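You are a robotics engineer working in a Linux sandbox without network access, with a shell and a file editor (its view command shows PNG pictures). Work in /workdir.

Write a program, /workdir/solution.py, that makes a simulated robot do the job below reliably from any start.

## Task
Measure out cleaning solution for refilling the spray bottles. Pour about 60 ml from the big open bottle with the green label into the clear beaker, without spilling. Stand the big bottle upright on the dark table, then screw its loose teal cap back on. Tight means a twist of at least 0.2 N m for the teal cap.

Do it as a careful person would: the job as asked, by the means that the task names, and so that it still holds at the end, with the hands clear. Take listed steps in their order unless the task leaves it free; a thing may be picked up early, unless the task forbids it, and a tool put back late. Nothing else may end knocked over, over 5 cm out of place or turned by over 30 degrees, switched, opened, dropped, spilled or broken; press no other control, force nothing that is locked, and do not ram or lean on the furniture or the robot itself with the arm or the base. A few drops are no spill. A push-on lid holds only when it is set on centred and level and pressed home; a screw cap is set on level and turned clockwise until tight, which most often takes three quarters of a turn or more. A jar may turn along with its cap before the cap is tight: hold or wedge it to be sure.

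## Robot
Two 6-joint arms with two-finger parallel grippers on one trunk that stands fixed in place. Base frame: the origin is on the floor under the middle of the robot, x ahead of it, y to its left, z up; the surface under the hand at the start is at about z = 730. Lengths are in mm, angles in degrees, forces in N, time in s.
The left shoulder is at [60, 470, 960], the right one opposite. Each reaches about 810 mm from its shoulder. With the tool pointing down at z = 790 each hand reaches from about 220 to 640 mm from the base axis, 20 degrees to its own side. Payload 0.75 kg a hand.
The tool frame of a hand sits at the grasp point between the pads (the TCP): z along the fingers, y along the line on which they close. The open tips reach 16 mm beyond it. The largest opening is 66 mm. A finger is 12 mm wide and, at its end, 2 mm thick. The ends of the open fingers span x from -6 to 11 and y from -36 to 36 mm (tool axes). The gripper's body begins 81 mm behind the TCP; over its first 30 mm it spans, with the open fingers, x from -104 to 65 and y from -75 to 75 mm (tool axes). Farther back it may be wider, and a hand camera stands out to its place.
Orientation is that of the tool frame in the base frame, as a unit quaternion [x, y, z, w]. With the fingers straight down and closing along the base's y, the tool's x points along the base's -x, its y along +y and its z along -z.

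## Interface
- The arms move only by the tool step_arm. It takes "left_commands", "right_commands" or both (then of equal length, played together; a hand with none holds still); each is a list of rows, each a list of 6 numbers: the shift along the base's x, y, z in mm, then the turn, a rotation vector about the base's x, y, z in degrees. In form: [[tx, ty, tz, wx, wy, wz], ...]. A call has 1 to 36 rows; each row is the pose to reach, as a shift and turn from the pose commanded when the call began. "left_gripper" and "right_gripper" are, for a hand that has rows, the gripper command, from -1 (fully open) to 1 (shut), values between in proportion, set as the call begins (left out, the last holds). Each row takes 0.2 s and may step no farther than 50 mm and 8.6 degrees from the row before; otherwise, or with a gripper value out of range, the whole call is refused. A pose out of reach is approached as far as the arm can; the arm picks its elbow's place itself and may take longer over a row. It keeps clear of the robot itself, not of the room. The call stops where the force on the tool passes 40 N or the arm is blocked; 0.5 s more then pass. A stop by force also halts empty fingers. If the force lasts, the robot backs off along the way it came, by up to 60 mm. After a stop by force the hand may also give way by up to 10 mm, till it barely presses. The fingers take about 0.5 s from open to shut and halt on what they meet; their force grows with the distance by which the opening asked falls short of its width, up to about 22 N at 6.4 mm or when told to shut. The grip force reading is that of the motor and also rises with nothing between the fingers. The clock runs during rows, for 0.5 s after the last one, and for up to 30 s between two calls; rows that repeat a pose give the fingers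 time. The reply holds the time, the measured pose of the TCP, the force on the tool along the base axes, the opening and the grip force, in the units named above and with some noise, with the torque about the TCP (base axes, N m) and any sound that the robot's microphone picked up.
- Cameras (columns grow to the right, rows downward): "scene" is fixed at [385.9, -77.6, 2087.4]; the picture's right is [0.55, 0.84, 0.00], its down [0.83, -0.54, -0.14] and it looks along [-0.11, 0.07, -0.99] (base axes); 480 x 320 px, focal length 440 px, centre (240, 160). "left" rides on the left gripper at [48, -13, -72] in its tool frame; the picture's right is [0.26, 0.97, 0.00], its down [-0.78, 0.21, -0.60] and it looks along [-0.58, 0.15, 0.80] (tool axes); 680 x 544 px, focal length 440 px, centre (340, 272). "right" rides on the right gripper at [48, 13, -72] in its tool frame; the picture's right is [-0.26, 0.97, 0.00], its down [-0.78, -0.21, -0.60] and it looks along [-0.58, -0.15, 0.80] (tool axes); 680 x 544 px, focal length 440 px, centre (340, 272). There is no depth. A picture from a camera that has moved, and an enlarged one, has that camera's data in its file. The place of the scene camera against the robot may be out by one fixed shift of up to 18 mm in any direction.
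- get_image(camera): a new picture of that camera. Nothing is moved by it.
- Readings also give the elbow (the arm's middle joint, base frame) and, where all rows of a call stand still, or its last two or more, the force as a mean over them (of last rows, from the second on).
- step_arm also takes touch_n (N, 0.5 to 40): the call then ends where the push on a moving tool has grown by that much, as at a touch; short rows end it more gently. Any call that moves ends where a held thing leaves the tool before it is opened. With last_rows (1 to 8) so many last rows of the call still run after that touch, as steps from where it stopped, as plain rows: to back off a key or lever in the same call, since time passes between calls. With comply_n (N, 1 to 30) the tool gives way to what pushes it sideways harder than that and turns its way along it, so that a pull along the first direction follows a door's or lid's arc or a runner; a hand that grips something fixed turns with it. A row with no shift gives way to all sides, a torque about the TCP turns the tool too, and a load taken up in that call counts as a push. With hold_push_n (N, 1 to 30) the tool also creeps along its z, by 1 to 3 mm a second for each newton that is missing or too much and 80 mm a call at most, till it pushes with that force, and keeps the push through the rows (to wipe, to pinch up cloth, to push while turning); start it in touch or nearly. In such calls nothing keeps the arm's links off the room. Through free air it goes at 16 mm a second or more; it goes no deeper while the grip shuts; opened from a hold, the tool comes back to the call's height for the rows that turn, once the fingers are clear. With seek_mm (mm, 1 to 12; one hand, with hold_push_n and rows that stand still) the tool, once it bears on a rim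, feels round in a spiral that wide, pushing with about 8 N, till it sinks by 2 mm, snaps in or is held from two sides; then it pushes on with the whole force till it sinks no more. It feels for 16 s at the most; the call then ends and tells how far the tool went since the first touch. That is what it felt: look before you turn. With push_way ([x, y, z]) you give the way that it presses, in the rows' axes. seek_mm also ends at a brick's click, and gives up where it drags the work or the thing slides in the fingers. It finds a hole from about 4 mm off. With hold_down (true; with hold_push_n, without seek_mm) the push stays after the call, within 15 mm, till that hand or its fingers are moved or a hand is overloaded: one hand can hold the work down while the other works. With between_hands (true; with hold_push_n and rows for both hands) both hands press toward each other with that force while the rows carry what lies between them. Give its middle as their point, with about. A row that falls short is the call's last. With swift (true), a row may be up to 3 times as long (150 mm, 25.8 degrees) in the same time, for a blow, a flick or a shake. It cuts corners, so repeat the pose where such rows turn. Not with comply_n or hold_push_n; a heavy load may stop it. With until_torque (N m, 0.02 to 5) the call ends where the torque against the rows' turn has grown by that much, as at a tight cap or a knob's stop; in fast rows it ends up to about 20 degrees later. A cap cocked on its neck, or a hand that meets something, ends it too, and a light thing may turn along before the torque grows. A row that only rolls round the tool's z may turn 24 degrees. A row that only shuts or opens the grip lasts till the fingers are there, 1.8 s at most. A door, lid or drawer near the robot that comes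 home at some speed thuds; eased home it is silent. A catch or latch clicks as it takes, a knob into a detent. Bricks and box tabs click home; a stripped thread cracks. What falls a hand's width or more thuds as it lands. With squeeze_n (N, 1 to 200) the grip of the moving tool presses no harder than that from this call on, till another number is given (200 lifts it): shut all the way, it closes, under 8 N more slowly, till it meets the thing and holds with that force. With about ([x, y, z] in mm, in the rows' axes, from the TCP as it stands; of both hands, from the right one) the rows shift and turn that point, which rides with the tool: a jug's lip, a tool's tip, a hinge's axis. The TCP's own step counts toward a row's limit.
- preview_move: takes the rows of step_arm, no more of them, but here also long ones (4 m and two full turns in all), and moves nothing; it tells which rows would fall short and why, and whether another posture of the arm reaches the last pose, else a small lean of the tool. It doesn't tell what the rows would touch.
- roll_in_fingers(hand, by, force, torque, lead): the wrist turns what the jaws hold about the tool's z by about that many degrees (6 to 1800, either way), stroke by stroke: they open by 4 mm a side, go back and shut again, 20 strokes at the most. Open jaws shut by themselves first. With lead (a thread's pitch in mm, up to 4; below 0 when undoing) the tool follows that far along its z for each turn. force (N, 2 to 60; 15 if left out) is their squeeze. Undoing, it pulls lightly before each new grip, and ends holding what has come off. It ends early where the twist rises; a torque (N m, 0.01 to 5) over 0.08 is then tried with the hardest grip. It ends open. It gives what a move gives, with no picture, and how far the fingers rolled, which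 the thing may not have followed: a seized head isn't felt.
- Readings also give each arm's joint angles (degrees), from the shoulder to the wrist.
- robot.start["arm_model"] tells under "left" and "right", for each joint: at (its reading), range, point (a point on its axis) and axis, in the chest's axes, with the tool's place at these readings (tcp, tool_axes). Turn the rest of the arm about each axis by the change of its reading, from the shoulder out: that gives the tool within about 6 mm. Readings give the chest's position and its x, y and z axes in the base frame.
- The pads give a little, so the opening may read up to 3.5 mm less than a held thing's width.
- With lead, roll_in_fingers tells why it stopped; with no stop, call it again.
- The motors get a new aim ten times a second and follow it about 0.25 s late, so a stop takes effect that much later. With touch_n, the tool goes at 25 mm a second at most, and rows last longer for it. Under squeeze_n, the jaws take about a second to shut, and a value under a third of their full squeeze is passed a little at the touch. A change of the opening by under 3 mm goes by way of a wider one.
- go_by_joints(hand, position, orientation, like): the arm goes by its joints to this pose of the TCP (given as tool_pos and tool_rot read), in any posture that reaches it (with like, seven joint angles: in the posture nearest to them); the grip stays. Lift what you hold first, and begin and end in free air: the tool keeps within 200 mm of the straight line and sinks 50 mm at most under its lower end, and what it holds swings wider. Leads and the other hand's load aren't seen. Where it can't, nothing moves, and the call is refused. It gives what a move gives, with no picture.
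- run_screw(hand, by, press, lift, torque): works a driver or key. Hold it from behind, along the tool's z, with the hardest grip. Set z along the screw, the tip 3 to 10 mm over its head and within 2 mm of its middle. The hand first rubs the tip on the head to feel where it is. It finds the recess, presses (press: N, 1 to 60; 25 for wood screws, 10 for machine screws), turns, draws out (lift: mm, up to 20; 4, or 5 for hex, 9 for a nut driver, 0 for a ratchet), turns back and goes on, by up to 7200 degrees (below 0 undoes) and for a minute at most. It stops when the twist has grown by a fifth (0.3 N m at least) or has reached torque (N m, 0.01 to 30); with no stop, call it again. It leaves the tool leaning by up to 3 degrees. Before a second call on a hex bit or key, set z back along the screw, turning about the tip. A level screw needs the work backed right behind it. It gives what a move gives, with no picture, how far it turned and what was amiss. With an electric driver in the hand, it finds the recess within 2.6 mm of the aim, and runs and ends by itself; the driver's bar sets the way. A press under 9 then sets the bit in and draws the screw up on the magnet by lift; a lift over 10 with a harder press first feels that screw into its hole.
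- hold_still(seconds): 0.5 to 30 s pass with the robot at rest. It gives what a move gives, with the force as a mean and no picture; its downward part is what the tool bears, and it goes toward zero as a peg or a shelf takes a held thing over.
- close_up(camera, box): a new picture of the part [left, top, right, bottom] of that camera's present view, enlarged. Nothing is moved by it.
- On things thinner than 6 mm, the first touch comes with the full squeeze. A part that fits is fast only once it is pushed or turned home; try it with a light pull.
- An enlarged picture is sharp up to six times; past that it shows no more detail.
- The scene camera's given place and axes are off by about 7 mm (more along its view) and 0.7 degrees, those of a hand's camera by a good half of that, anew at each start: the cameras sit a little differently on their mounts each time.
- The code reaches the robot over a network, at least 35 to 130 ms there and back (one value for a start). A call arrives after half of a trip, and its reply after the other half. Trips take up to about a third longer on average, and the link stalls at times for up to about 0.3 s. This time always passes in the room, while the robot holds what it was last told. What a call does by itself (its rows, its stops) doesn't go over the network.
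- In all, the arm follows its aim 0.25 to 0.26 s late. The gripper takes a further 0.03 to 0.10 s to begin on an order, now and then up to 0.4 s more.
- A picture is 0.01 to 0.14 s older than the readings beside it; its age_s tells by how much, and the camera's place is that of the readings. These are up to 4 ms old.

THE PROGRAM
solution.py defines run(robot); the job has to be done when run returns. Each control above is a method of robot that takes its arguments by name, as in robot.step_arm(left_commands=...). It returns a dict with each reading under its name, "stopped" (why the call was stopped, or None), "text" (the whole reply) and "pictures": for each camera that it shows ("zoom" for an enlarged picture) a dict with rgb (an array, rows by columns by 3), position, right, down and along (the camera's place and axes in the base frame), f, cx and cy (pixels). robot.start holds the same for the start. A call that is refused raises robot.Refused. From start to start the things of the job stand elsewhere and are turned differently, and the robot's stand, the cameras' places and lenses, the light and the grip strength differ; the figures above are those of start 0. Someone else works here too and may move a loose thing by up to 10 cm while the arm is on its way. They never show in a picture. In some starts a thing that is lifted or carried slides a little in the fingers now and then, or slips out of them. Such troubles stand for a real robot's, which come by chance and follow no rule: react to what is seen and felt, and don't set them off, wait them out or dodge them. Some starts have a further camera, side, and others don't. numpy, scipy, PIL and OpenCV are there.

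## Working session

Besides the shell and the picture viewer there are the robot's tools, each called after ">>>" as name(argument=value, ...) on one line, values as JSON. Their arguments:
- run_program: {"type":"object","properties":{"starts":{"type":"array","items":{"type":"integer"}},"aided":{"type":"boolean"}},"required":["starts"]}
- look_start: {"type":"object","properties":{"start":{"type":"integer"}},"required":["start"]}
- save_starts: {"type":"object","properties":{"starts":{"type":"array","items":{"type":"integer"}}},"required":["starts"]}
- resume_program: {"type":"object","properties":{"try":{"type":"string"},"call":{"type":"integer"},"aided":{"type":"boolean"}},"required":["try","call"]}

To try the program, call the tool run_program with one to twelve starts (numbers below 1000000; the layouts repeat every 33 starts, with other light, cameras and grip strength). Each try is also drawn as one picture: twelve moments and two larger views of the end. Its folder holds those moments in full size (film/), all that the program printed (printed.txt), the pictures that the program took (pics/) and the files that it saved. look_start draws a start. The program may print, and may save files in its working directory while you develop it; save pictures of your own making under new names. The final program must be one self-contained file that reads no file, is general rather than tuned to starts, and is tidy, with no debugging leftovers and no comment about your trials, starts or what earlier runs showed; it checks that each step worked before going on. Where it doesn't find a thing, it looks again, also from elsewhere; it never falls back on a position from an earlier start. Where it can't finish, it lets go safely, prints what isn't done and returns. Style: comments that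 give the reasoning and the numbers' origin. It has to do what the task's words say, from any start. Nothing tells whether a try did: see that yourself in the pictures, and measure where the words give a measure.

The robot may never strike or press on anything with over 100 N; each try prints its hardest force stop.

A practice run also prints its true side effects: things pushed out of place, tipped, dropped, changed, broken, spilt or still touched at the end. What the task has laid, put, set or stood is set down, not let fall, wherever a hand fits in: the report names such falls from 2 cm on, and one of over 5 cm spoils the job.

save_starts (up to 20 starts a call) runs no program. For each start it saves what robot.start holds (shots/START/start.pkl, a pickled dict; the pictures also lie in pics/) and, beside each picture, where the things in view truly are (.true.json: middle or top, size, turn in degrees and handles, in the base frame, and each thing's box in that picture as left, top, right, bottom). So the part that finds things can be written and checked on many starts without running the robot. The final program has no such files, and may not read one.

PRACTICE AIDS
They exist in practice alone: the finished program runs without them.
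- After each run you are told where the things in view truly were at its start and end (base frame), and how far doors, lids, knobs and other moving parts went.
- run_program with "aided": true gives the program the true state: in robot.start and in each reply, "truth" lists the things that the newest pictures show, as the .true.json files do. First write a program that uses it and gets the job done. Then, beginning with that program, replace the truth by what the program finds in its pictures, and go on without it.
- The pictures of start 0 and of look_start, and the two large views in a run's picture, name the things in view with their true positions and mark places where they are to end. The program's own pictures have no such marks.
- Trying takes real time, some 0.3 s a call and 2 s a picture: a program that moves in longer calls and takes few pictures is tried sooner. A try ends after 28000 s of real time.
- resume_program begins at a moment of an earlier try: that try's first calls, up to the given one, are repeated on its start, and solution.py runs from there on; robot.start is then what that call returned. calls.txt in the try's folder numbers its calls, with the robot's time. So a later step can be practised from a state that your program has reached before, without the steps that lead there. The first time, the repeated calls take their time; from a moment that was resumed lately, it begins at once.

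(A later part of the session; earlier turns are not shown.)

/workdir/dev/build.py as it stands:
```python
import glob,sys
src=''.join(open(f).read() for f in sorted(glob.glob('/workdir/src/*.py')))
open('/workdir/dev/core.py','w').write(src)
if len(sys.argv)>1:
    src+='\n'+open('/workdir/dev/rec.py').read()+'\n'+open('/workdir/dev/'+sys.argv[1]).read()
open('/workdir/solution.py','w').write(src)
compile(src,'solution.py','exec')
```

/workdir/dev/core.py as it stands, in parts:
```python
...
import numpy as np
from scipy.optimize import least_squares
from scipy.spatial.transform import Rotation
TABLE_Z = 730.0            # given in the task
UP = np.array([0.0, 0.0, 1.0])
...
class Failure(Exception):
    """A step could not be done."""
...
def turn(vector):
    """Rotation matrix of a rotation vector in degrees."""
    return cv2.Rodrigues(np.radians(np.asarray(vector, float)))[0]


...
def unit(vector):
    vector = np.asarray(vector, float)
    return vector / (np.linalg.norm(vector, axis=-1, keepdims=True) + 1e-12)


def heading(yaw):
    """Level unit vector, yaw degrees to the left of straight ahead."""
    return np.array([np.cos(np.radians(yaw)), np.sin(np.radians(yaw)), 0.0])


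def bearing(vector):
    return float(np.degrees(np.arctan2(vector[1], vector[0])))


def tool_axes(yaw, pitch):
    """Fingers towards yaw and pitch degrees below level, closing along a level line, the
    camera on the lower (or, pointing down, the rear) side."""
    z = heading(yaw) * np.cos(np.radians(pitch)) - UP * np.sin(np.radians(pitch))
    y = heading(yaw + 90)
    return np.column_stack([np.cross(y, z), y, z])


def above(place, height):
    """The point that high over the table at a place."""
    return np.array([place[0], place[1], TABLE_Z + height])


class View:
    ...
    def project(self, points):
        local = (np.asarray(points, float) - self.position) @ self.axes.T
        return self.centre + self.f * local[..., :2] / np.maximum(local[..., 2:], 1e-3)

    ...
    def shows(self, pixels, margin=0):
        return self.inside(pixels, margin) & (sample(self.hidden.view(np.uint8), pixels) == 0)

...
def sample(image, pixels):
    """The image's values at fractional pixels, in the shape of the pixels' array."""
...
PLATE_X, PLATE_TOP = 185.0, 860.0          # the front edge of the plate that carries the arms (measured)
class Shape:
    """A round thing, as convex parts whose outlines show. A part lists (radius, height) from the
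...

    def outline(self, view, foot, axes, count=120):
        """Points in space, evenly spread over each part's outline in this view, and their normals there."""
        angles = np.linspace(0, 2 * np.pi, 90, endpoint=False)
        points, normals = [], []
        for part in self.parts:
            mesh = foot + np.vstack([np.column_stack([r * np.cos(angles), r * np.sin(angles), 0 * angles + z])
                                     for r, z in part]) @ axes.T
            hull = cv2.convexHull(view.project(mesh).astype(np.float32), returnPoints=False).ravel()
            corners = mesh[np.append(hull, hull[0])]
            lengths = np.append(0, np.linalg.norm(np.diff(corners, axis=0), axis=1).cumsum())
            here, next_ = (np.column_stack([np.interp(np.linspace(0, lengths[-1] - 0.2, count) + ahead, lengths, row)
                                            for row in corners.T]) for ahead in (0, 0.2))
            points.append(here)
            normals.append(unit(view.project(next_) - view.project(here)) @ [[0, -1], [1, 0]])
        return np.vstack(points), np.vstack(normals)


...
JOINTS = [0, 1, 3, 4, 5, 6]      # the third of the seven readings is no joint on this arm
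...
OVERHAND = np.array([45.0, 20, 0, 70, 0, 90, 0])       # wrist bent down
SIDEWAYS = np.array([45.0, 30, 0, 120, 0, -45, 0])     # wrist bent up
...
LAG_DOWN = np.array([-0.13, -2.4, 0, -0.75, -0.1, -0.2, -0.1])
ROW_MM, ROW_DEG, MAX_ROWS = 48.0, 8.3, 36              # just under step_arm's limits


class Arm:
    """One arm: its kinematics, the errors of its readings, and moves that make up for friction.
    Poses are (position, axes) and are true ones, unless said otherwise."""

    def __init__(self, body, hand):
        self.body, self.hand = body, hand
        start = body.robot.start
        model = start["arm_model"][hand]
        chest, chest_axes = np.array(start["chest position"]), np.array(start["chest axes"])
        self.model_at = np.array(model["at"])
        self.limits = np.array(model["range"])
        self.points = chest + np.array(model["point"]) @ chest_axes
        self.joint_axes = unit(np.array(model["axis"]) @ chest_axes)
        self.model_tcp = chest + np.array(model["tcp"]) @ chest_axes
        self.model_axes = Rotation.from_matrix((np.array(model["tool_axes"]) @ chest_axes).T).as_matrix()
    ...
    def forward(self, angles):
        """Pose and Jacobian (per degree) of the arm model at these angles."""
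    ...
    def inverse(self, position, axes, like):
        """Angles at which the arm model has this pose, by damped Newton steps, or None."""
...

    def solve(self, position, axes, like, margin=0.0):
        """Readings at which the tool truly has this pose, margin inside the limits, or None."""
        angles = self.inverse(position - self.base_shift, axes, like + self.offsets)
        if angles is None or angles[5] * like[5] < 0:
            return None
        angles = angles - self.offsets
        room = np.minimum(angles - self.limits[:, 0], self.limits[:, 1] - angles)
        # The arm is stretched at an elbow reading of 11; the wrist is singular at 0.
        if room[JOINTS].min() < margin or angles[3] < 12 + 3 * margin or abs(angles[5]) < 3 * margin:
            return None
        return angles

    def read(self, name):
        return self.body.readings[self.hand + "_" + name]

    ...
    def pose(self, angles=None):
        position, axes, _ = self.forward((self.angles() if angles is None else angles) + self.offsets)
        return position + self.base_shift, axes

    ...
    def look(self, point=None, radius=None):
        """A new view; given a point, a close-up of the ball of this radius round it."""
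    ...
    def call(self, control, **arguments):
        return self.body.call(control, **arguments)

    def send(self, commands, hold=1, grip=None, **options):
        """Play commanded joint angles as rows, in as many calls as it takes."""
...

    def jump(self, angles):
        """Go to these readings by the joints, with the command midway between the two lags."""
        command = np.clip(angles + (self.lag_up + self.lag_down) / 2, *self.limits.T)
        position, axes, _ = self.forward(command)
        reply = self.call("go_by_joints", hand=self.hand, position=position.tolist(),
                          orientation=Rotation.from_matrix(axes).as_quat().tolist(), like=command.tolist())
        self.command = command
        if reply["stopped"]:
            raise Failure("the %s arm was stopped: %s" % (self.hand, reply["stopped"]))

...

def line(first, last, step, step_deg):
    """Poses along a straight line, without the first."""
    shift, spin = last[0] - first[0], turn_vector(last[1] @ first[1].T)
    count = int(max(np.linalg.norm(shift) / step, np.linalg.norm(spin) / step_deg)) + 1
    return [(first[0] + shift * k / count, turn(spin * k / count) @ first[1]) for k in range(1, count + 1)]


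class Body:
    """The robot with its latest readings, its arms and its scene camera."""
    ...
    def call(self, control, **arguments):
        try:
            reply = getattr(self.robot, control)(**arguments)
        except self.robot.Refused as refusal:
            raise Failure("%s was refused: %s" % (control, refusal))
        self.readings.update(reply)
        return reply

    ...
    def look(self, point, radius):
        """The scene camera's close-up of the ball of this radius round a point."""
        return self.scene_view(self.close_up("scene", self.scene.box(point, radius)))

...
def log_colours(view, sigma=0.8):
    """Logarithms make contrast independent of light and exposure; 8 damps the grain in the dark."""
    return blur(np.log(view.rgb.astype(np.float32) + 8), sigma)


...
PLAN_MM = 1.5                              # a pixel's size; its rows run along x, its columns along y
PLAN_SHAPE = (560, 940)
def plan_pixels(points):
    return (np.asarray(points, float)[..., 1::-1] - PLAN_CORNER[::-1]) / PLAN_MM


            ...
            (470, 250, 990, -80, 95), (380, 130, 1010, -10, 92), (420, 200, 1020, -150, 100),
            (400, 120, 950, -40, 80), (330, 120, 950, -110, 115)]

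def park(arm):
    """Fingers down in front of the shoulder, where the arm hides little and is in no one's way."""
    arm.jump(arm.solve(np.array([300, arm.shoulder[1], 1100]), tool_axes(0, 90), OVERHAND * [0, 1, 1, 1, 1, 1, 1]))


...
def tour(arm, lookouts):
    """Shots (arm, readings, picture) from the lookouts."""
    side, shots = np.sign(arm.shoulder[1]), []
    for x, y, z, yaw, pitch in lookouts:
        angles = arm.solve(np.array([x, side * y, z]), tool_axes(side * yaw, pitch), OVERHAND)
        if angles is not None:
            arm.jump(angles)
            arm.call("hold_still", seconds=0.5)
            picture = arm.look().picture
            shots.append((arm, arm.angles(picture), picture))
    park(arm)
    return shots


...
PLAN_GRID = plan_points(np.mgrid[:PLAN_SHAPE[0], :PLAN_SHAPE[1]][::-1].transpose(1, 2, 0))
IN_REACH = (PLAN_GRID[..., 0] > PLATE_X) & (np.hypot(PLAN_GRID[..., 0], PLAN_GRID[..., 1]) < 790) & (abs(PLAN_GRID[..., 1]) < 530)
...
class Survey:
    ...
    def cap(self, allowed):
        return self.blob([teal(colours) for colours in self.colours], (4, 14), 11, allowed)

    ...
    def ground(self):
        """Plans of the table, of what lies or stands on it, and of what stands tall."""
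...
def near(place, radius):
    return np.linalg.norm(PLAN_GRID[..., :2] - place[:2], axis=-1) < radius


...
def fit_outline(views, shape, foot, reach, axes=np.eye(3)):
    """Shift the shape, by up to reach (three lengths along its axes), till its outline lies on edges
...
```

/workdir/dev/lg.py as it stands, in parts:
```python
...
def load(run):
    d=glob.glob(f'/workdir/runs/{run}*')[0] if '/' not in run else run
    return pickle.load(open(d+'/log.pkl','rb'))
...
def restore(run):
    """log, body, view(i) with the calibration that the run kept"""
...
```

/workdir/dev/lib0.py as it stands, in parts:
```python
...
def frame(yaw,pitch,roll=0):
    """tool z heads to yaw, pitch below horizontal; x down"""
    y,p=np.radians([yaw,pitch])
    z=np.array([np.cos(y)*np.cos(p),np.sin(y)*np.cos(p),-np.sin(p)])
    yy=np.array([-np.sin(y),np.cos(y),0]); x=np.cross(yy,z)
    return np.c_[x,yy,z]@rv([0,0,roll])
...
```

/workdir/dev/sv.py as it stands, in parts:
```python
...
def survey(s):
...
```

```bash
cd /workdir
python3 - <<'EOF'
import re
p='src/15_things.py'; s=open(p).read()
s=s[:s.index('    def outline(')]+'''    def mesh(self, count=12):
        """Points on the surface, in rings at most 25 mm apart."""
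        profile = np.vstack(self.parts)
        profile = profile[profile[:, 1].argsort()]
        heights = np.linspace(0, self.height, int(self.height / 25) + 2)
        return rings(zip(np.interp(heights, profile[:, 1], profile[:, 0]), heights), count)

    def outline(self, view, foot, axes):
        """Points in space, a millimetre apart along each part's outline in this view, and their normals there."""
        points, normals = [], []
        for part in self.parts:
            mesh = foot + rings(part, 90) @ axes.T
            hull = cv2.convexHull(view.project(mesh).astype(np.float32), returnPoints=False).ravel()
            corners = mesh[np.append(hull, hull[0])]
            lengths = np.append(0, np.linalg.norm(np.diff(corners, axis=0), axis=1).cumsum())
            here, next_ = (np.column_stack([np.interp(np.arange(0, lengths[-1] - 0.2) + ahead, lengths, row)
                                            for row in corners.T]) for ahead in (0, 0.2))
            points.append(here)
            normals.append(unit(view.project(next_) - view.project(here)) @ [[0, -1], [1, 0]])
        return np.vstack(points), np.vstack(normals)


def rings(profile, count):
    angles = np.linspace(0, 2 * np.pi, count, endpoint=False)
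    return np.vstack([np.column_stack([r * np.cos(angles), r * np.sin(angles), 0 * angles + z]) for r, z in profile])


NECK = Shape("bottle's neck", [(11.9, 142.4), (11.2, 152.2), (10.7, 155.5)])
BOTTLE = Shape("bottle", [(30, 0), (32, 3), (32, 116), (31, 122), (29, 127), (25, 132), (20, 136), (15, 138)],
               *NECK.parts)
BEAKER = Shape("beaker", [(33.5, 1), (35, 95)], [(33.5, 1)], [(35, 95)])
CAP = Shape("cap", [(12.8, 0), (13, 13.4), (10.1, 24), (9.3, 25.2)])


'''
open(p,'w').write(s.lstrip('\n'))

p='src/20_arm.py'; s=open(p).read()
a=s.index('    def solve(self'); b=s.index('    def read(self')
s=s[:a]+'''    def solve(self, position, axes, like):
        """Readings at which the tool truly has this pose, in the posture of like, or None."""
        angles = self.inverse(position - self.base_shift, axes, like + self.offsets)
        if angles is None:
            return None
        angles = angles - self.offsets
        angles[6] = (angles[6] + 180) % 360 - 180
        within = (self.limits[:, 0] <= angles) & (angles <= self.limits[:, 1])
        return angles if within[JOINTS].all() and angles[3] > STRETCHED and angles[5] * like[5] > 0 else None

    def ease(self, angles):
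        """How far the arm is from trouble, on the scale of millimetres of room: from its limits, from
        the wrist's singular point, and from an elbow under 55, where the joints' friction is read as
        up to 40 N and stops the arm in free air."""
        spare = np.minimum(angles - self.limits[:, 0], self.limits[:, 1] - angles)[JOINTS].min()
        return min(4 * spare, 2 * (abs(angles[5]) - 8), angles[3] - 47)

    def solid(self, angles):
        """The arm as balls: their middles and radii."""
        position, axes = self.pose(angles)
        elbow = self.points[3]
        for j in (1, 0):
            spin = turn(self.joint_axes[j] * (angles[j] - self.model_at[j]))
            elbow = self.points[j] + spin @ (elbow - self.points[j])
        wrist = position - WRIST_BEHIND * axes[:, 2]
        links = np.vstack([np.linspace(position - 140 * axes[:, 2], wrist, 3),
                           np.linspace(wrist, elbow, 10), np.linspace(elbow, self.shoulder, 8)])
        return np.vstack([position + HAND @ axes.T, links]), np.repeat([0, LINK_RADIUS], [len(HAND), len(links)])

'''+s[b:]
a=s.index('    def jump(self'); b=s.index('def line(')
s=s[:a]+'''    @property
    def sag(self):
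        """The lead at which a joint's spring just bears its load."""
        return (self.lag_up + self.lag_down) / 2

    def jump(self, position, axes, posture):
        """Go to a pose by the joints, through free air."""
        angles = self.solve(position, axes, posture)
        if angles is None:
            raise Failure("the %s arm can't reach %s" % (self.hand, np.round(position)))
        self.command = np.clip(angles + self.sag, *self.limits.T)
        position, axes, _ = self.forward(self.command)
        reply = self.call("go_by_joints", hand=self.hand, position=position.tolist(),
                          orientation=Rotation.from_matrix(axes).as_quat().tolist(), like=self.command.tolist())
        if reply["stopped"]:
            self.command = self.angles()
            raise Failure("the %s arm was stopped: %s" % (self.hand, reply["stopped"]))

    def follow(self, poses, free=True):
        """Go through the poses, one a row. Each joint's command leads by its lag for the way in which
        it is to move. In free air, a joint that ends short or beyond shows how that lag has changed."""
        angles = begin = self.angles()
        lead, way, commands = self.sag, np.zeros(7), []
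        for position, axes in poses:
            target = self.solve(position, axes, angles)
            if target is None or abs(target[6] - angles[6]) > 180:
                raise Failure("the %s arm can't reach %s" % (self.hand, np.round(position)))
            moves = (np.abs(target - angles) > 0.02) & (np.abs(target - begin) > 0.08)
            way = np.where(moves, np.sign(target - angles), way)
            lead = np.where(moves, np.where(way > 0, self.lag_up, self.lag_down), lead)
            commands.append(target + lead)
            angles = target
        self.send(commands)
        if free:
            # Moves under a degree end at random, as the joints stick and slip by some tenths.
            error = 0.7 * np.clip(angles - self.angles(), -1.5, 1.5) * (np.abs(angles - begin) > 1)
            self.lag_up += error * np.where(way > 0, 1, 0.5)       # half is put down to the sag
            self.lag_down = np.minimum(self.lag_down + error * np.where(way < 0, 1, 0.5), self.lag_up)

    def move(self, position, axes=None, step=20.0):
        """Go in a straight line, step mm a row."""
        begin, begin_axes = self.pose()
        self.follow(line((begin, begin_axes), (position, begin_axes if axes is None else axes), step, 6))

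    def shift(self, by, step=20.0):
        self.move(self.pose()[0] + by, step=step)

    def centre(self, position):
        """Bring the tool's axis within a millimetre of a position, if the joints let it. Their
        smallest slip is about 0.3 degrees, which is that little only at the wrist's short lever."""
        for _ in range(4):
            now, axes, jacobian = self.forward(self.angles() + self.offsets)
            error = (position - self.base_shift - now) @ axes[:, :2]
            if np.linalg.norm(error) < 1:
                break
            levers = axes[:, :2].T @ jacobian[:3, 4:6]
            change = np.clip(np.linalg.solve(levers, error), -1.5, 1.5)
            needed = np.abs(change) * np.linalg.norm(levers, axis=0) > 0.6
            command = self.angles() + self.sag
            command[4:6] += needed * (change + 0.15 * np.sign(change))
            self.send([command])

    def press(self, place, lowest, firmness):
        """Go down over a place till the tool stays firmness mm over its aim (each is worth 1 to 2 N).
        False if it gets to the lowest height first."""
        aim, axes = self.pose()
        for _ in range(40):
            now = self.pose()[0]
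            if now[2] - aim[2] > firmness or now[2] < lowest:
                break
            aim = np.append(aim[:2] + 0.5 * (place[:2] - now[:2]), aim[2] - 3)
            self.follow([(aim, axes)], free=False)
        return now[2] - aim[2] > firmness

    def roll(self, degrees, step=8.0, hold=0):
        """Turn about the tool's z with the last joint alone."""
        change = np.zeros(7)
        change[6] = degrees * np.sign(self.joint_axes[6] @ self.model_axes[:, 2])
        count = int(abs(degrees) / step) + 1
        self.send([self.command + change * (k + 1) / count for k in range(count)], hold=hold)

    def relax(self):
        """Take the strain off the joints: under strain they creep, and spring when the grip opens."""
        self.send([self.angles() + self.sag])

    def set_grip(self, command):
        self.send([self.command], hold=3, grip=command)
        return self.read("width")


'''+s[b:]
s=s.replace('''ROW_MM, ROW_DEG, MAX_ROWS = 48.0, 8.3, 36              # just under step_arm's limits
''','''ROW_MM, ROW_DEG, MAX_ROWS = 48.0, 8.3, 36              # just under step_arm's limits
STRETCHED = 12.0                                       # the elbow's reading when the arm is straight
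WRIST_BEHIND, LINK_RADIUS = 200.0, 45.0                # from the arm model, and measured in pictures


def block(*spans):
    """Points that fill a box, at most 25 mm apart."""
    return np.stack(np.meshgrid(*[np.linspace(a, b, int(abs(b - a) / 25) + 2) for a, b in spans]), -1).reshape(-1, 3)


# The open hand in the tool frame, from the given spans and pictures of it: the fingers' ends and
# roots, their rail, the stalk on one side of that and the camera on the other.
HAND = np.vstack([block((-6, 11), (33 * side, 38 * side), (-10, 16)) for side in (-1, 1)]
                 + [block((-33, 25), (38 * side, 60 * side), (-65, -42)) for side in (-1, 1)]
                 + [block((-40, 35), (-75, 75), (-111, -81)), block((-104, -60), (-28, 28), (-111, -81)),
                    block((25, 75), (-35, 35), (-105, -58))])
''')
open(p,'w').write(s)

p='src/40_survey.py'; s=open(p).read()
s=s.replace('''(400, 120, 950, -40, 80), (330, 120, 950, -110, 115)]''','''(400, 120, 950, -40, 80), (330, 120, 950, -110, 115), (400, 420, 1000, 10, 80)]''')
s=s.replace('''    arm.jump(arm.solve(np.array([300, arm.shoulder[1], 1100]), tool_axes(0, 90), OVERHAND * [0, 1, 1, 1, 1, 1, 1]))''','''    arm.jump(np.array([300, arm.shoulder[1], 1100]), tool_axes(0, 90), OVERHAND)''')
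s=s.replace('''        angles = arm.solve(np.array([x, side * y, z]), tool_axes(side * yaw, pitch), OVERHAND)
        if angles is not None:
            arm.jump(angles)
''','''        pose = np.array([x, side * y, z]), tool_axes(side * yaw, pitch)
        if arm.solve(*pose, OVERHAND) is not None:
            arm.jump(*pose, OVERHAND)
''')
open(p,'w').write(s)
EOF
python3 dev/build.py; cat > dev/t.py <<'EOF'
from lg import *
from core import *
L,b,view=restore('015_start22')
for a in b.arms.values():
    print(a.hand,a.model_at,a.joint_axes[0],a.joint_axes[6]@a.model_axes[:,2],a.limits.T)
    for p in ([300,a.shoulder[1],1100],[400,0,900],[400,-200,900],[400,300,900]):
        for ax,po in((tool_axes(0,90),OVERHAND),(tool_axes(170,90),OVERHAND),(tool_axes(bearing(p-a.shoulder),8),SIDEWAYS),(tool_axes(bearing(p-a.shoulder)-50,8),SIDEWAYS)):
            q=a.solve(np.array(p,float),ax,po); print(p,None if q is None else q.round(),end=' ')
        print()
print(len(HAND))
EOF
python3 dev/t.py
```

```text
left [52.9  21.77  0.   65.64  0.11 93.41 52.75] [ 0.  0. -1.] -0.9999996717947779 [[-175. -104.    0.    2. -175. -105. -175.]
 [ 175.   70.    0.  178.  175.  126.  175.]]
[300, np.float64(470.076), 1100] [  1. -22.   0. 105.  -2.  96.  -3.] [300, np.float64(470.076), 1100] [  1. -22.   0. 105.  -2.  96. 167.] [300, np.float64(470.076), 1100] None [300, np.float64(470.076), 1100] [ -52.  -27.    0.  142. -105.  -99.   60.] 
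[400, 0, 900] [55. 55.  0. 32. -2. 92. 51.] [400, 0, 900] [  56.   55.    0.   32.   -2.   92. -139.] [400, 0, 900] [ 56.  34.   0. 113.  -2. -49.  -3.] [400, 0, 900] [ 37.  46.   0.  87. -84. -70.  45.] 
[400, -200, 900] None [400, -200, 900] None [400, -200, 900] [ 64.  59.   0.  59.  -2. -20.  -3.] [400, -200, 900] None 
[400, 300, 900] [ 28.  11.   0. 108.  -2.  60.  24.] [400, 300, 900] [  28.   11.    0.  108.   -2.   60. -166.] [400, 300, 900] [ 28.  19.   0. 156.  -2. -78.  -3.] [400, 300, 900] [ -3.  26.   0. 133. -87. -80.  19.] 
right [ 59.65   9.56   0.    70.57   0.11 100.69  59.58] [0. 0. 1.] 0.9999996760603991 [[-175. -104.    0.    2. -175. -105. -175.]
 [ 175.   70.    0.  178.  175.  126.  175.]]
[300, np.float64(-469.924), 1100] [ -1. -22.   0. 104.   3. 100.   1.] [300, np.float64(-469.924), 1100] [  -1.  -22.    0.  104.    3.  100. -169.] [300, np.float64(-469.924), 1100] None [300, np.float64(-469.924), 1100] [ 52. -27.   0. 141. 106. -95. -62.] 
[400, 0, 900] [53. 56.  0. 30.  3. 97. 55.] [400, 0, 900] [  53.   56.    0.   30.    3.   97. -115.] [400, 0, 900] [ 53.  34.   0. 112.   3. -45.   1.] [400, 0, 900] [ 71.  45.   0.  86.  84. -66. -47.] 
[400, -200, 900] [37. 20.  0. 93.  3. 69. 39.] [400, -200, 900] [  37.   20.    0.   93.    3.   69. -131.] [400, -200, 900] [ 37.  21.   0. 144.   3. -65.   1.] [400, -200, 900] [ 63.  30.   0. 121.  85. -73. -28.] 
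[400, 300, 900] None [400, 300, 900] None [400, 300, 900] None [400, 300, 900] None 
260
```

```bash
cd /workdir && python3 - <<'EOF'
p='src/20_arm.py'; s=open(p).read()
s=s.replace("if target is None or abs(target[6] - angles[6]) > 180:","if target is None or np.abs(target - angles).max() > 90:")
open(p,'w').write(s)
p='src/55_outline.py'; s=open(p).read()
s+='''

def tab_bearing(view, foot):
    """The line from the flip lid's hinge to its tab: there the cap's outline bulges, by 1 and 2 mm."""
    points, normals = CAP.outline(view, foot, np.eye(3))
    size = view.f / np.linalg.norm(foot - view.position)
    normals *= np.sign(((view.project(points) - view.project(points.mean(0))) * normals).sum(1))[:, None]
    pixels = view.project(points)[:, None] + size * np.linspace(-1, 3, 17)[:, None] * normals[:, None]
    colours = log_colours(view)
    tint = np.clip(sample(colours[..., 1] - colours[..., 0], pixels), 0, 0.3)
    bearings = np.arctan2(*(points - foot)[:, 1::-1].T)
    bulge = tint.sum(1)[view.shows(pixels).all(1)]
    return np.degrees(np.angle((bulge - bulge.mean()) @ np.exp(2j * bearings[view.shows(pixels).all(1)]))) / 2


'''
open(p,'w').write(s)
EOF
cat > src/60_table.py <<'EOF'
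# ---------------------------------------------------------------- the table and the room on it

TALL, LOW = 125.0, 35.0        # what is taken for the height of other things: spray bottles, and flat things
NEEDED, AMPLE = 8.0, 30.0      # room (mm): the least that covers the errors, and more than which is no better
SURE = 0.4                     # of a thing's outline, edges bear out 0.5 or more if it is there, else 0.3 at most


class Table:
    """Where the things of the job stand, and what else is in the way."""

    def __init__(self, body, survey):
        self.body = body
        self.places, self.doubts = {}, {}
        allowed, own = IN_REACH, np.zeros(PLAN_SHAPE, bool)
        # The least scores lie midway between those of the thing itself and of anything else.
        for shape, find, least in ((BOTTLE, survey.bottle, 0.55), (CAP, survey.cap, 0.45), (BEAKER, survey.beaker, 0.35)):
            place, score = find(allowed)
            if score < least:
                raise Failure("the %s wasn't found" % shape.name)
            self.places[shape] = place
            allowed = allowed & ~near(place, shape.radius + 10)
            own |= near(place, shape.radius + 18)
        top, occupied, tall = survey.ground()
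        self.to_edge = distances(~top)
        self.clutter = [(TALL, distances(tall & ~own)), (LOW, distances(occupied & top & ~own))]
        for shape in self.places:
            self.check(shape, 10)
        self.tab = tab_bearing(body.look(self.places[CAP], 30), self.places[CAP])

    def clearance(self, points, radii=0.0, without=()):
        """The least gap between some balls and the robot's plate or what stands on the table."""
        heights = points[:, 2] - TABLE_Z
        gaps = [np.maximum(points[:, 0] - PLATE_X, points[:, 2] - PLATE_TOP)]
        gaps += [np.maximum(sample(plan, plan_pixels(points)), heights - top) for top, plan in self.clutter]
        for shape, place in self.places.items():
            if shape not in without:
                radius = shape.radius + self.doubts.get(shape, 0)
                gaps.append(np.maximum(np.linalg.norm((points - place)[:, :2], axis=1) - radius, heights - shape.height))
        return (np.min(gaps, 0) - radii).min()

    def room(self, arm, poses, posture, without=(), load=None, other=None):
        """The least room of an arm on the straight lines through these poses. The load is given as
        points in the tool frame, the other arm as balls."""
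        angles, least = posture, AMPLE
        for position, axes in poses[:1] + [pose for ends in zip(poses, poses[1:]) for pose in line(*ends, 40, 20)]:
            before, angles = angles, arm.solve(position, axes, angles)
            if angles is None or (before is not posture and np.abs(angles - before).max() > 90):
                return -np.inf
            points, radii = arm.solid(angles)
            least = min(least, arm.ease(angles), self.clearance(points, radii, without))
            if load is not None:
                least = min(least, self.clearance(position + load @ axes.T, 0, without))
            if other is not None and least >= NEEDED:
                least = min(least, (cdist(points, other[0]) - radii[:, None] - other[1]).min() - 15)
            if least < NEEDED:
                break
        return least

    def standing_room(self, shape, place):
        """The room round a thing if it stood at this place."""
        edge = sample(self.to_edge, plan_pixels(place)[None])[0] - shape.radius
        return min(edge, self.clearance(place + shape.mesh(), 0, [shape]))

    def locate(self, shape, views, reach, part=None):
        """Correct a thing's place by its outline, or a part of that, in these views."""
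        foot, support = fit_outline(views, part or shape, self.places[shape], reach)
        note("locate", shape.name, foot - self.places[shape], support)
        if support < SURE:
            self.doubts[shape] = 100.0             # as far as someone may have moved it
            raise Failure("the %s isn't where it was" % shape.name)
        self.places[shape] = foot
        return foot

    def scene_view(self, point, radius):
        """The scene camera's close-up, with what the arms hide marked."""
        view = self.body.look(point, radius)
        mask = np.zeros(view.hidden.shape, np.uint8)
        for arm in self.body.arms.values():
            points, radii = arm.solid(arm.angles())
            sizes = (radii + 16) * view.f / ((points - view.position) @ view.axes[2])
            for pixel, size in zip(view.project(points), sizes):
                cv2.circle(mask, (int(pixel[0]), int(pixel[1])), int(size), 1, -1)
        view.hidden = mask > 0
        return view

    def check(self, shape, reach=8):
        """See from above that a thing is still at its place, unless an arm hides it."""
        foot = self.places[shape] = above(self.places[shape], 0)
        view = self.scene_view(foot + UP * shape.height / 2, shape.radius + shape.height / 4 + reach)
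        if view.shows(view.project(shape.outline(view, foot, np.eye(3))[0])).mean() > 0.4:
            self.locate(shape, [view], (reach, reach, 0))

    def check_all(self, without=()):
        for shape in self.places:
            if shape not in without:
                self.check(shape)


def distances(mask):
    """For each spot of the plan, the distance to the mask in mm."""
    return np.minimum(cv2.distanceTransform((~mask).view(np.uint8), cv2.DIST_L2, 5) * PLAN_MM, 1000)


def choose(options, room):
    """Of the options (cost, choice), the choice whose room less its cost is greatest; None if none has enough."""
    best, best_score = None, -np.inf
    for cost, choice in sorted(options, key=lambda option: option[0]):
        if AMPLE - cost <= best_score:
            break
        found = min(room(choice), AMPLE)
        if found >= NEEDED and found - cost > best_score:
            best, best_score = choice, found - cost
    return best


def note(*values):
    print("  ", *[np.round(v, 2) if isinstance(v, (float, np.floating, np.ndarray)) else v for v in values])


EOF
cat > src/70_plans.py <<'EOF'
# ---------------------------------------------------------------- planning

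CARRY_HEIGHT = 140.0           # of a carried thing's foot: over the spray bottles and the beaker


class SideGrasp:
    """The bottle held by its body, the fingers nearly level. They come down on either side of it:
    their gap is 66 mm at the tips but 71 mm farther back, and the bottle is 64 mm wide."""

    # At this height and pitch the camera clears the table by 12 mm, and the stalk stays under a
    # hand that turns the cap.
    HEIGHT, PITCH = 78.0, 8.0
    DEPTH = 8.0                # the bottle's axis lies this far behind the TCP, mid-way along the pads
    # Distance back and height of the looks on the way. The camera looks upward, so it sees the bottle
    # only from so low; the first look is from beyond where the bottle could have been moved to.
    LOOKS = [(140, 172), (60, 160), (0, 145)]

    def __init__(self, arm, yaw):
        self.arm, self.yaw, self.axes = arm, yaw, tool_axes(yaw, self.PITCH)

    def pose(self, foot, back=0.0, height=HEIGHT):
        return foot + height * UP + (self.DEPTH - back) * heading(self.yaw), self.axes

    def hover(self, foot):
        return self.pose(foot, self.LOOKS[0][0], 280)

    def room(self, table, foot):
        way = [self.pose(foot), self.pose(foot, 0, 280)]
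        least = table.room(self.arm, way, SIDEWAYS, [BOTTLE])
        way = [self.hover(foot)] + [self.pose(foot, *look) for look in self.LOOKS]
        return least if least < NEEDED else min(least, table.room(self.arm, way, SIDEWAYS, [BOTTLE]))

    @classmethod
    def options(cls, arm, foot):
        """Straight from the shoulder is best, since the wrist then needn't bend sideways."""
        return [(abs(off) / 4, cls(arm, bearing(foot - arm.shoulder) + off)) for off in range(-60, 61, 10)]

    @classmethod
    def plan(cls, table, arm, foot):
        return choose(cls.options(arm, foot), lambda grasp: grasp.room(table, foot))


class Pinch:
    """The cap, or the bottle by its neck, held from above between the fingertips."""

    POINT = np.array([1.0, 0, 10])                 # the middle of the pads' ends, in the tool frame
    HEIGHTS = {CAP: 11.0, BOTTLE: 149.0}           # the cap's ribbed skirt; the neck
    LOOKS = [(90, 12), (45, 5), (22, 3)]           # distance back, and how far off the thing may then be

    def __init__(self, arm, shape, axes):
        self.arm, self.shape, self.axes = arm, shape, axes

    def pose(self, foot, back=0.0):
        return foot + self.HEIGHTS[self.shape] * UP - self.axes @ (self.POINT + [0, 0, back]), self.axes

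    def hover(self, foot):
        """With the tips 190 mm or more over the table."""
        return self.pose(foot, max(110, (200 - self.HEIGHTS[self.shape]) / -self.axes[2, 2]))

    def room(self, table, foot, other=None):
        return table.room(self.arm, [self.pose(foot), self.hover(foot)], OVERHAND, [self.shape], other=other)

    @classmethod
    def options(cls, table, arm, shape, leans):
        """Upright is best; and the fingers should miss the cap's tab, which would lift its lid."""
        options = []
        for yaw in range(0, 360, 15):
            on_tab = np.sin(np.radians(yaw - table.tab)) ** 2 * (shape is CAP)
            options += [(abs(lean) / 3 + 12 * on_tab, cls(arm, shape, tool_axes(yaw, 90 - lean)))
                        for lean in leans if on_tab < 0.45 or len(leans) > 1]
        return options

    @classmethod
    def plan(cls, table, arm, shape, leans=(0,), other=None):
        return choose(cls.options(table, arm, shape, leans), lambda pinch: pinch.room(table, table.places[shape], other))


class Pour:
    """The bottle is held beside the beaker and rolled about the fingers' axis, which takes one joint only."""

    # At the usual 84 degrees of tilt, the mouth's middle is this high and this far short of the
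    # beaker's: the bottle's shoulder then clears the rim by 14 mm, and the stream, which lands up to
    # 25 mm beyond the lip, has the same room as a dribble.
    TILT, HEIGHT, SHORT = 84.0, 139.0, 12.0

    def __init__(self, grasp, sense):
        self.arm, self.axes, self.sense = grasp.arm, grasp.axes, sense
        self.foot = -grasp.pose(np.zeros(3))[0] @ grasp.axes       # the bottle, in the tool frame
        self.frame = grasp.axes.T

    def rolled(self, degrees):
        return self.axes @ turn([0, 0, self.sense * degrees])

    def position(self, beaker):
        axes = self.rolled(self.TILT)
        along = axes @ self.frame[:, 2]
        return beaker + self.HEIGHT * UP - self.SHORT * heading(bearing(along)) - axes @ self.foot - BOTTLE.height * along

    def load(self):
        return self.foot + BOTTLE.mesh() @ self.frame.T

    def room(self, table, start):
        """On the way from a pose with the bottle lifted, and tilting."""
        position = self.position(table.places[BEAKER])
        least = table.room(self.arm, [(position, self.rolled(100)), (position, self.axes)], SIDEWAYS, [BOTTLE])
        way = [(position, self.rolled(45)), (position, self.axes), (np.append(position[:2], start[0][2]), self.axes), start]
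        return least if least < NEEDED else min(least, table.room(self.arm, way, SIDEWAYS, [BOTTLE], self.load()))

    def solid(self, table):
        """The arm and the bottle as balls, upright and tilted."""
        position, points, radii = self.position(table.places[BEAKER]), [], []
        for axes in (self.axes, self.rolled(45), self.rolled(90)):
            arm_points, arm_radii = self.arm.solid(self.arm.solve(position, axes, SIDEWAYS))
            points += [arm_points, position + self.load() @ axes.T]
            radii += [arm_radii, np.zeros(len(points[-1]))]
        return np.vstack(points), np.concatenate(radii)

    @classmethod
    def plan(cls, table, arm, start):
        """Tilting towards the other arm is best: that looks into the beaker with the bottle behind it."""
        options = [(cost + 8 * (sense < 0), cls(grasp, sense))
                   for cost, grasp in SideGrasp.options(arm, table.places[BEAKER]) for sense in (1, -1)]
        return choose(options, lambda pour: pour.room(table, start))


def plan_watch(table, arm, pour):
    """A hover and a pose from which the free hand's camera sees the beaker from the side. It looks
    35 degrees higher than the fingers point, and should see the liquid's edge at no more than 30."""
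    beaker, other = table.places[BEAKER], pour.solid(table)
    options = []
    for off in range(-60, 61, 15):
        yaw = bearing(beaker - arm.shoulder) + off
        for back, height in ((290, 150), (230, 130), (350, 175), (420, 200), (290, 190)):
            position, axes = above(beaker, height) - back * heading(yaw), tool_axes(yaw, 50)
            options.append((abs(off) / 5 + abs(back - 290) / 15 + abs(height - 150) / 10,
                            [(above(position, 260), axes), (position, axes)]))

    def room(poses):
        # The line of sight to the beaker's foot has to be free as well.
        camera = poses[1][0] + poses[1][1] @ arm.camera_place
        sight = np.linspace(camera, above(beaker, 10), 20)[:-2]
        least = min(table.clearance(sight, 15, [BOTTLE, BEAKER]), (cdist(sight, other[0]) - other[1]).min() - 5)
        return least if least < NEEDED else min(least, table.room(arm, poses, OVERHAND, [BOTTLE], other=other))

    return choose(options, room)


def spots(ideal, reach):
    """Places on the table round the ideal one, each with its cost."""
    shifts = np.mgrid[-reach:reach + 1:25, -reach:reach + 1:25].reshape(2, -1).T
    return [(np.linalg.norm(shift) / 12, above(ideal + shift, 0)) for shift in shifts if np.linalg.norm(shift) <= reach]


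NECK_GAP = 50.0                # a held cap this far over the neck leaves the camera a view of it


def capping_room(table, foot):
    """The room for standing the bottle here, holding it with the left hand and capping it with the right."""
    left, right = table.body.arms.values()
    least = table.standing_room(BOTTLE, foot) - 10
    for gap in (NECK_GAP, -12):
        if least >= NEEDED:
            pose = Pinch(right, CAP, tool_axes(0, 90)).pose(foot + (BOTTLE.height + gap) * UP)
            least = min(least, table.room(right, [pose], OVERHAND, [BOTTLE, CAP]))
    grasp = SideGrasp.plan(table, left, foot) if least >= NEEDED else None
    return min(least, grasp.room(table, foot)) if grasp else -np.inf


def capping_spots(table):
    """Both arms reach this part of the table with ease. The hand that fetches the cap needs some 170 mm."""
    return [(cost + max(0, 170 - np.linalg.norm(spot - table.places[CAP])) / 3, spot)
            for cost, spot in spots(np.array([330, -70]), 175)]


EOF
sed -i 's/^from scipy.optimize import least_squares/from scipy.optimize import least_squares\nfrom scipy.spatial.distance import cdist/' src/10_geometry.py
python3 dev/build.py; cat > dev/syn.py <<'EOF'
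# synthetic tables from the truth of the saved starts
import json,glob,pickle,time,sys
from core import *
import core
np.set_printoptions(suppress=True,linewidth=200,precision=1)
def table(s):
    th={}
    for f in glob.glob(f'/workdir/shots/{s}/pics/*.true.json'):
        for t in json.load(open(f))['things']: th[t['name']]=t
    class R: start=pickle.load(open(f'/workdir/shots/{s}/start.pkl','rb'))
    b=Body(R); T=Table.__new__(Table); T.body=b; T.doubts={}
    P=lambda n: above(th[n]['centre'],0)
    rot=turn([0,0,th['dark table']['yaw']-180]); ex,ey=rot[:,0],rot[:,1]
    if 'teal cap' in th: C=P('teal cap'); W=C+112*ex-155*ey
    else: W=P('white spray head'); C=W-112*ex+155*ey
    if s==26: C=np.array([400,-370,730.])
    T.places={BOTTLE:P('solution bottle'),CAP:C,BEAKER:P('lab beaker')}; T.tab=bearing(ey)
    tall=np.zeros(PLAN_SHAPE,bool)
    for p in (W,W+70*ex-26*ey,W+127*ex-18*ey): tall|=near(p,28)
    low=tall.copy()
    for n,t in th.items():
        if 'spray' in n: tall|=near(t['centre'],28)
        elif n not in('solution bottle','teal cap','lab beaker','dark table') and 'lid' not in n and 'centre' in t and t['centre'][2]>730: low|=near(t['centre'],max(t['size'][:2])*0.6)
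    d=(PLAN_GRID-np.array(th['dark table']['top']))@rot
    T.to_edge=distances(~((abs(d[...,0])<425)&(abs(d[...,1])<595)&(PLAN_GRID[...,0]>PLATE_X)))
    T.clutter=[(TALL,distances(tall)),(LOW,distances(low|tall))]
    return T
if __name__=='__main__':
  for s in range(int(sys.argv[1]),33,2):
    T=table(s); L,R=T.body.arms.values(); B,K=T.places[BOTTLE],T.places[BEAKER]; t0=time.time(); o=f'{s}: '
    off=lambda g,p: round(g.yaw-bearing(p-L.shoulder))
    spot=choose(capping_spots(T),lambda p:capping_room(T,p))
    o+=f'spot {None if spot is None else (spot[:2],round(capping_room(T,spot)),off(SideGrasp.plan(T,L,spot),spot))} '
    g=SideGrasp.plan(T,L,B)
    if g is None:
        p=Pinch.plan(T,R,BOTTLE,(0,-15,15,-30,30,-45,45)); o+=f'RELOC {None if p is None else (round(np.degrees(np.arccos(-p.axes[2,2]))),round(p.room(T,B)))} '
        if spot is not None: B=T.places[BOTTLE]=spot; g=SideGrasp.plan(T,L,B)
    if g:
        o+=f'grasp {off(g,B),round(g.room(T,B))} '
        st=g.pose(B+CARRY_HEIGHT*UP); p=Pour.plan(T,L,st)
        o+=f'pour {None if p is None else (round(bearing(p.axes[:,2])-bearing(K-L.shoulder)),p.sense,round(p.room(T,st)))} '
        if p:
            w=plan_watch(T,R,p); o+=f'watch {None if w is None else (round(bearing(K-w[1][0])-bearing(K-R.shoulder)),round(np.linalg.norm((K-w[1][0])[:2])))} '
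    if spot is not None:
        T.places[BOTTLE]=spot; g=SideGrasp.plan(T,L,spot); oth=L.solid(L.solve(*g.pose(spot),SIDEWAYS))
        p=Pinch.plan(T,R,CAP,other=oth)
        if p: o+=f'cap {round(bearing(p.axes[:,1])-90),round(p.room(T,T.places[CAP],oth))}'
        else:
            p=Pinch.plan(T,R,CAP,(0,-15,15,-30,30)); o+=f'CAPRELOC {None if p is None else (round(bearing(p.axes[:,1])-90),round(np.degrees(np.arccos(-p.axes[2,2]))),round(p.room(T,T.places[CAP])))}'
    print(o,'%.0fs'%(time.time()-t0),flush=True)
EOF
sed -i 's/- place\[:2\], axis=-1) < radius/- np.asarray(place)[:2], axis=-1) < radius/' /dev/null
(python3 dev/syn.py 0 > /tmp/o0 2>&1 & python3 dev/syn.py 1 > /tmp/o1 2>&1; wait); cat /tmp/o0 /tmp/o1 | sort -n | sed 's/array//'
```

```text
                                                                                                                                                                 ~^^^^^^^^
                                                                                                                                                                 ~^^^^^^^^
    T=table(s); L,R=T.body.arms.values(); B,K=T.places[BOTTLE],T.places[BEAKER]; t0=time.time(); o=f'{s}: '
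    T=table(s); L,R=T.body.arms.values(); B,K=T.places[BOTTLE],T.places[BEAKER]; t0=time.time(); o=f'{s}: '
    elif n not in('solution bottle','teal cap','lab beaker','dark table') and 'lid' not in n and 'centre' in t and t['centre'][2]>730: low|=near(t['centre'],max(t['size'][:2])*0.6)
    elif n not in('solution bottle','teal cap','lab beaker','dark table') and 'lid' not in n and 'centre' in t and t['centre'][2]>730: low|=near(t['centre'],max(t['size'][:2])*0.6)
  File "/workdir/dev/syn.py", line 23, in table
  File "/workdir/dev/syn.py", line 23, in table
  File "/workdir/dev/syn.py", line 30, in <module>
  File "/workdir/dev/syn.py", line 30, in <module>
KeyError: 'size'
KeyError: 'size'
Traceback (most recent call last):
Traceback (most recent call last):sed: couldn't edit /dev/null: not a regular file
```

```bash
cd /workdir && sed -i "s/and 'centre' in t and/and 'centre' in t and 'size' in t and/" dev/syn.py && (python3 dev/syn.py 0 > /tmp/o0 2>&1 & python3 dev/syn.py 1 > /tmp/o1 2>&1; wait); cat /tmp/o0 /tmp/o1 | sort -n | sed 's/array//'
```

```text
0: spot (([355., -70.]), 20, -10) RELOC (0, 30) grasp (-10, 23) pour (0, 1, 9) watch (15, 290) cap (90, 12) 8s
1: spot (([380., -70.]), 13, -10) grasp (0, 20) pour (10, 1, 9) watch (15, 290) cap (-60, 19) 7s
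2: spot (([330., -45.]), 14, -10) grasp (20, 16) pour (0, 1, 9) watch (15, 290) CAPRELOC (0, 15, 24) 8s
3: spot (([ 305., -145.]), 30, -20) grasp (40, 25) pour (20, 1, 8) watch (15, 290) CAPRELOC (90, 15, 20) 6s
4: spot (([305., -45.]), 23, -20) grasp (-40, 24) pour (0, 1, 9) watch (15, 290) cap (-90, 9) 7s
5: spot (([330., -95.]), 30, -20) grasp (10, 21) pour (10, 1, 9) watch (15, 290) cap (90, 30) 3s
6: spot (([ 380., -120.]), 18, 0) RELOC (15, 30) grasp (0, 18) pour (0, 1, 9) watch (15, 290) CAPRELOC None 11s
7: spot (([305., -45.]), 23, -30) grasp (-10, 30) pour (10, 1, 9) watch (15, 290) cap (-90, 30) 6s
8: spot (([ 305., -145.]), 29, -20) RELOC (30, 28) grasp (-20, 29) pour (0, 1, 9) watch (15, 290) CAPRELOC (-105, 0, 14) 12s
9: spot (([330., -95.]), 30, -20) RELOC (30, 30) grasp (-20, 30) pour (0, 1, 9) watch (15, 290) cap (-90, 30) 5s
10: spot None RELOC (0, 30)  5s
11: spot (([355., -95.]), 27, -20) RELOC (45, 30) grasp (-20, 30) pour (0, 1, 9) watch (-15, 290) cap (90, 30) 9s
12: spot (([305., -45.]), 23, -20) grasp (40, 9) pour (10, 1, 9) watch (15, 290) cap (-105, 25) 6s
13: spot (([330., -95.]), 30, -20) RELOC (30, 30) grasp (-20, 30) pour (-10, 1, 9) watch (-15, 290) cap (-90, 22) 5s
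14: spot (([ 305., -145.]), 29, -20) grasp (60, 8) pour (0, 1, 9) watch (15, 290) CAPRELOC (-60, 15, 18) 9s
15: spot None grasp (-40, 30) pour (-20, 1, 9) watch (15, 290)  2s
16: spot (([280., -70.]), 30, -30) grasp (10, 15) pour (0, 1, 9) watch (15, 290) cap (-90, 30) 5s
17: spot (([305., -70.]), 30, -30) grasp (0, 29) pour (0, 1, 9) watch (-15, 290) cap (60, 23) 5s
18: spot (([330., -95.]), 30, -20) RELOC (30, 28) grasp (-20, 30) pour (0, 1, 9) watch (-15, 290) cap (90, 30) 6s
19: spot (([330., -45.]), 14, -20) grasp (-10, 30) pour (10, 1, 9) watch (-15, 290) cap (-90, 30) 4s
20: spot (([305., -95.]), 30, -20) RELOC (30, 30) grasp (-20, 30) pour (0, 1, 9) watch (15, 290) cap (-90, 30) 6s
21: spot (([355., -70.]), 20, -50) grasp (-40, 29) pour (0, 1, 9) watch (15, 290) cap (-90, 14) 7s
22: spot (([280., -70.]), 30, -30) grasp (-20, 30) pour (0, 1, 9) watch (15, 290) cap (90, 30) 4s
23: spot (([305., -70.]), 30, -30) grasp (-10, 30) pour (0, 1, 9) watch (-15, 290) cap (-90, 30) 3s
24: spot (([330., -95.]), 30, -20) RELOC (0, 27) grasp (-20, 30) pour (0, 1, 9) watch (15, 290) cap (90, 30) 4s
25: spot (([330., -95.]), 30, -20) grasp (0, 30) pour (0, 1, 9) watch (-15, 290) cap (-90, 10) 3s
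26: spot (([ 330., -170.]), 21, -10) RELOC (0, 30) grasp (-10, 21) pour (0, 1, 9) watch (15, 290) cap (90, 30) 12s
27: spot (([305., -70.]), 30, -30) RELOC (45, 30) grasp (-30, 30) pour (0, 1, 9) watch (15, 290) CAPRELOC (60, 30, 30) 8s
28: spot (([280., -70.]), 11, -20) RELOC (30, 30) grasp (-20, 11) pour (0, 1, 9) watch (15, 290) CAPRELOC (-105, 15, 23) 12s
29: spot (([380., -70.]), 13, -10) RELOC (30, 29) grasp (-10, 30) pour (10, 1, 9) watch (15, 290) cap (-60, 20) 9s
30: spot (([ 355., -145.]), 28, -10) grasp (0, 29) pour (0, -1, 9) watch None CAPRELOC None 9s
31: spot (([305., -45.]), 21, -20) RELOC (15, 30) grasp (-20, 21) pour (-10, 1, 9) watch (15, 290) cap (-90, 30) 8s
32: spot (([355., -95.]), 27, -20) grasp (-10, 30) pour (0, 1, 9) watch (15, 290) cap (-90, 30) 5s
```

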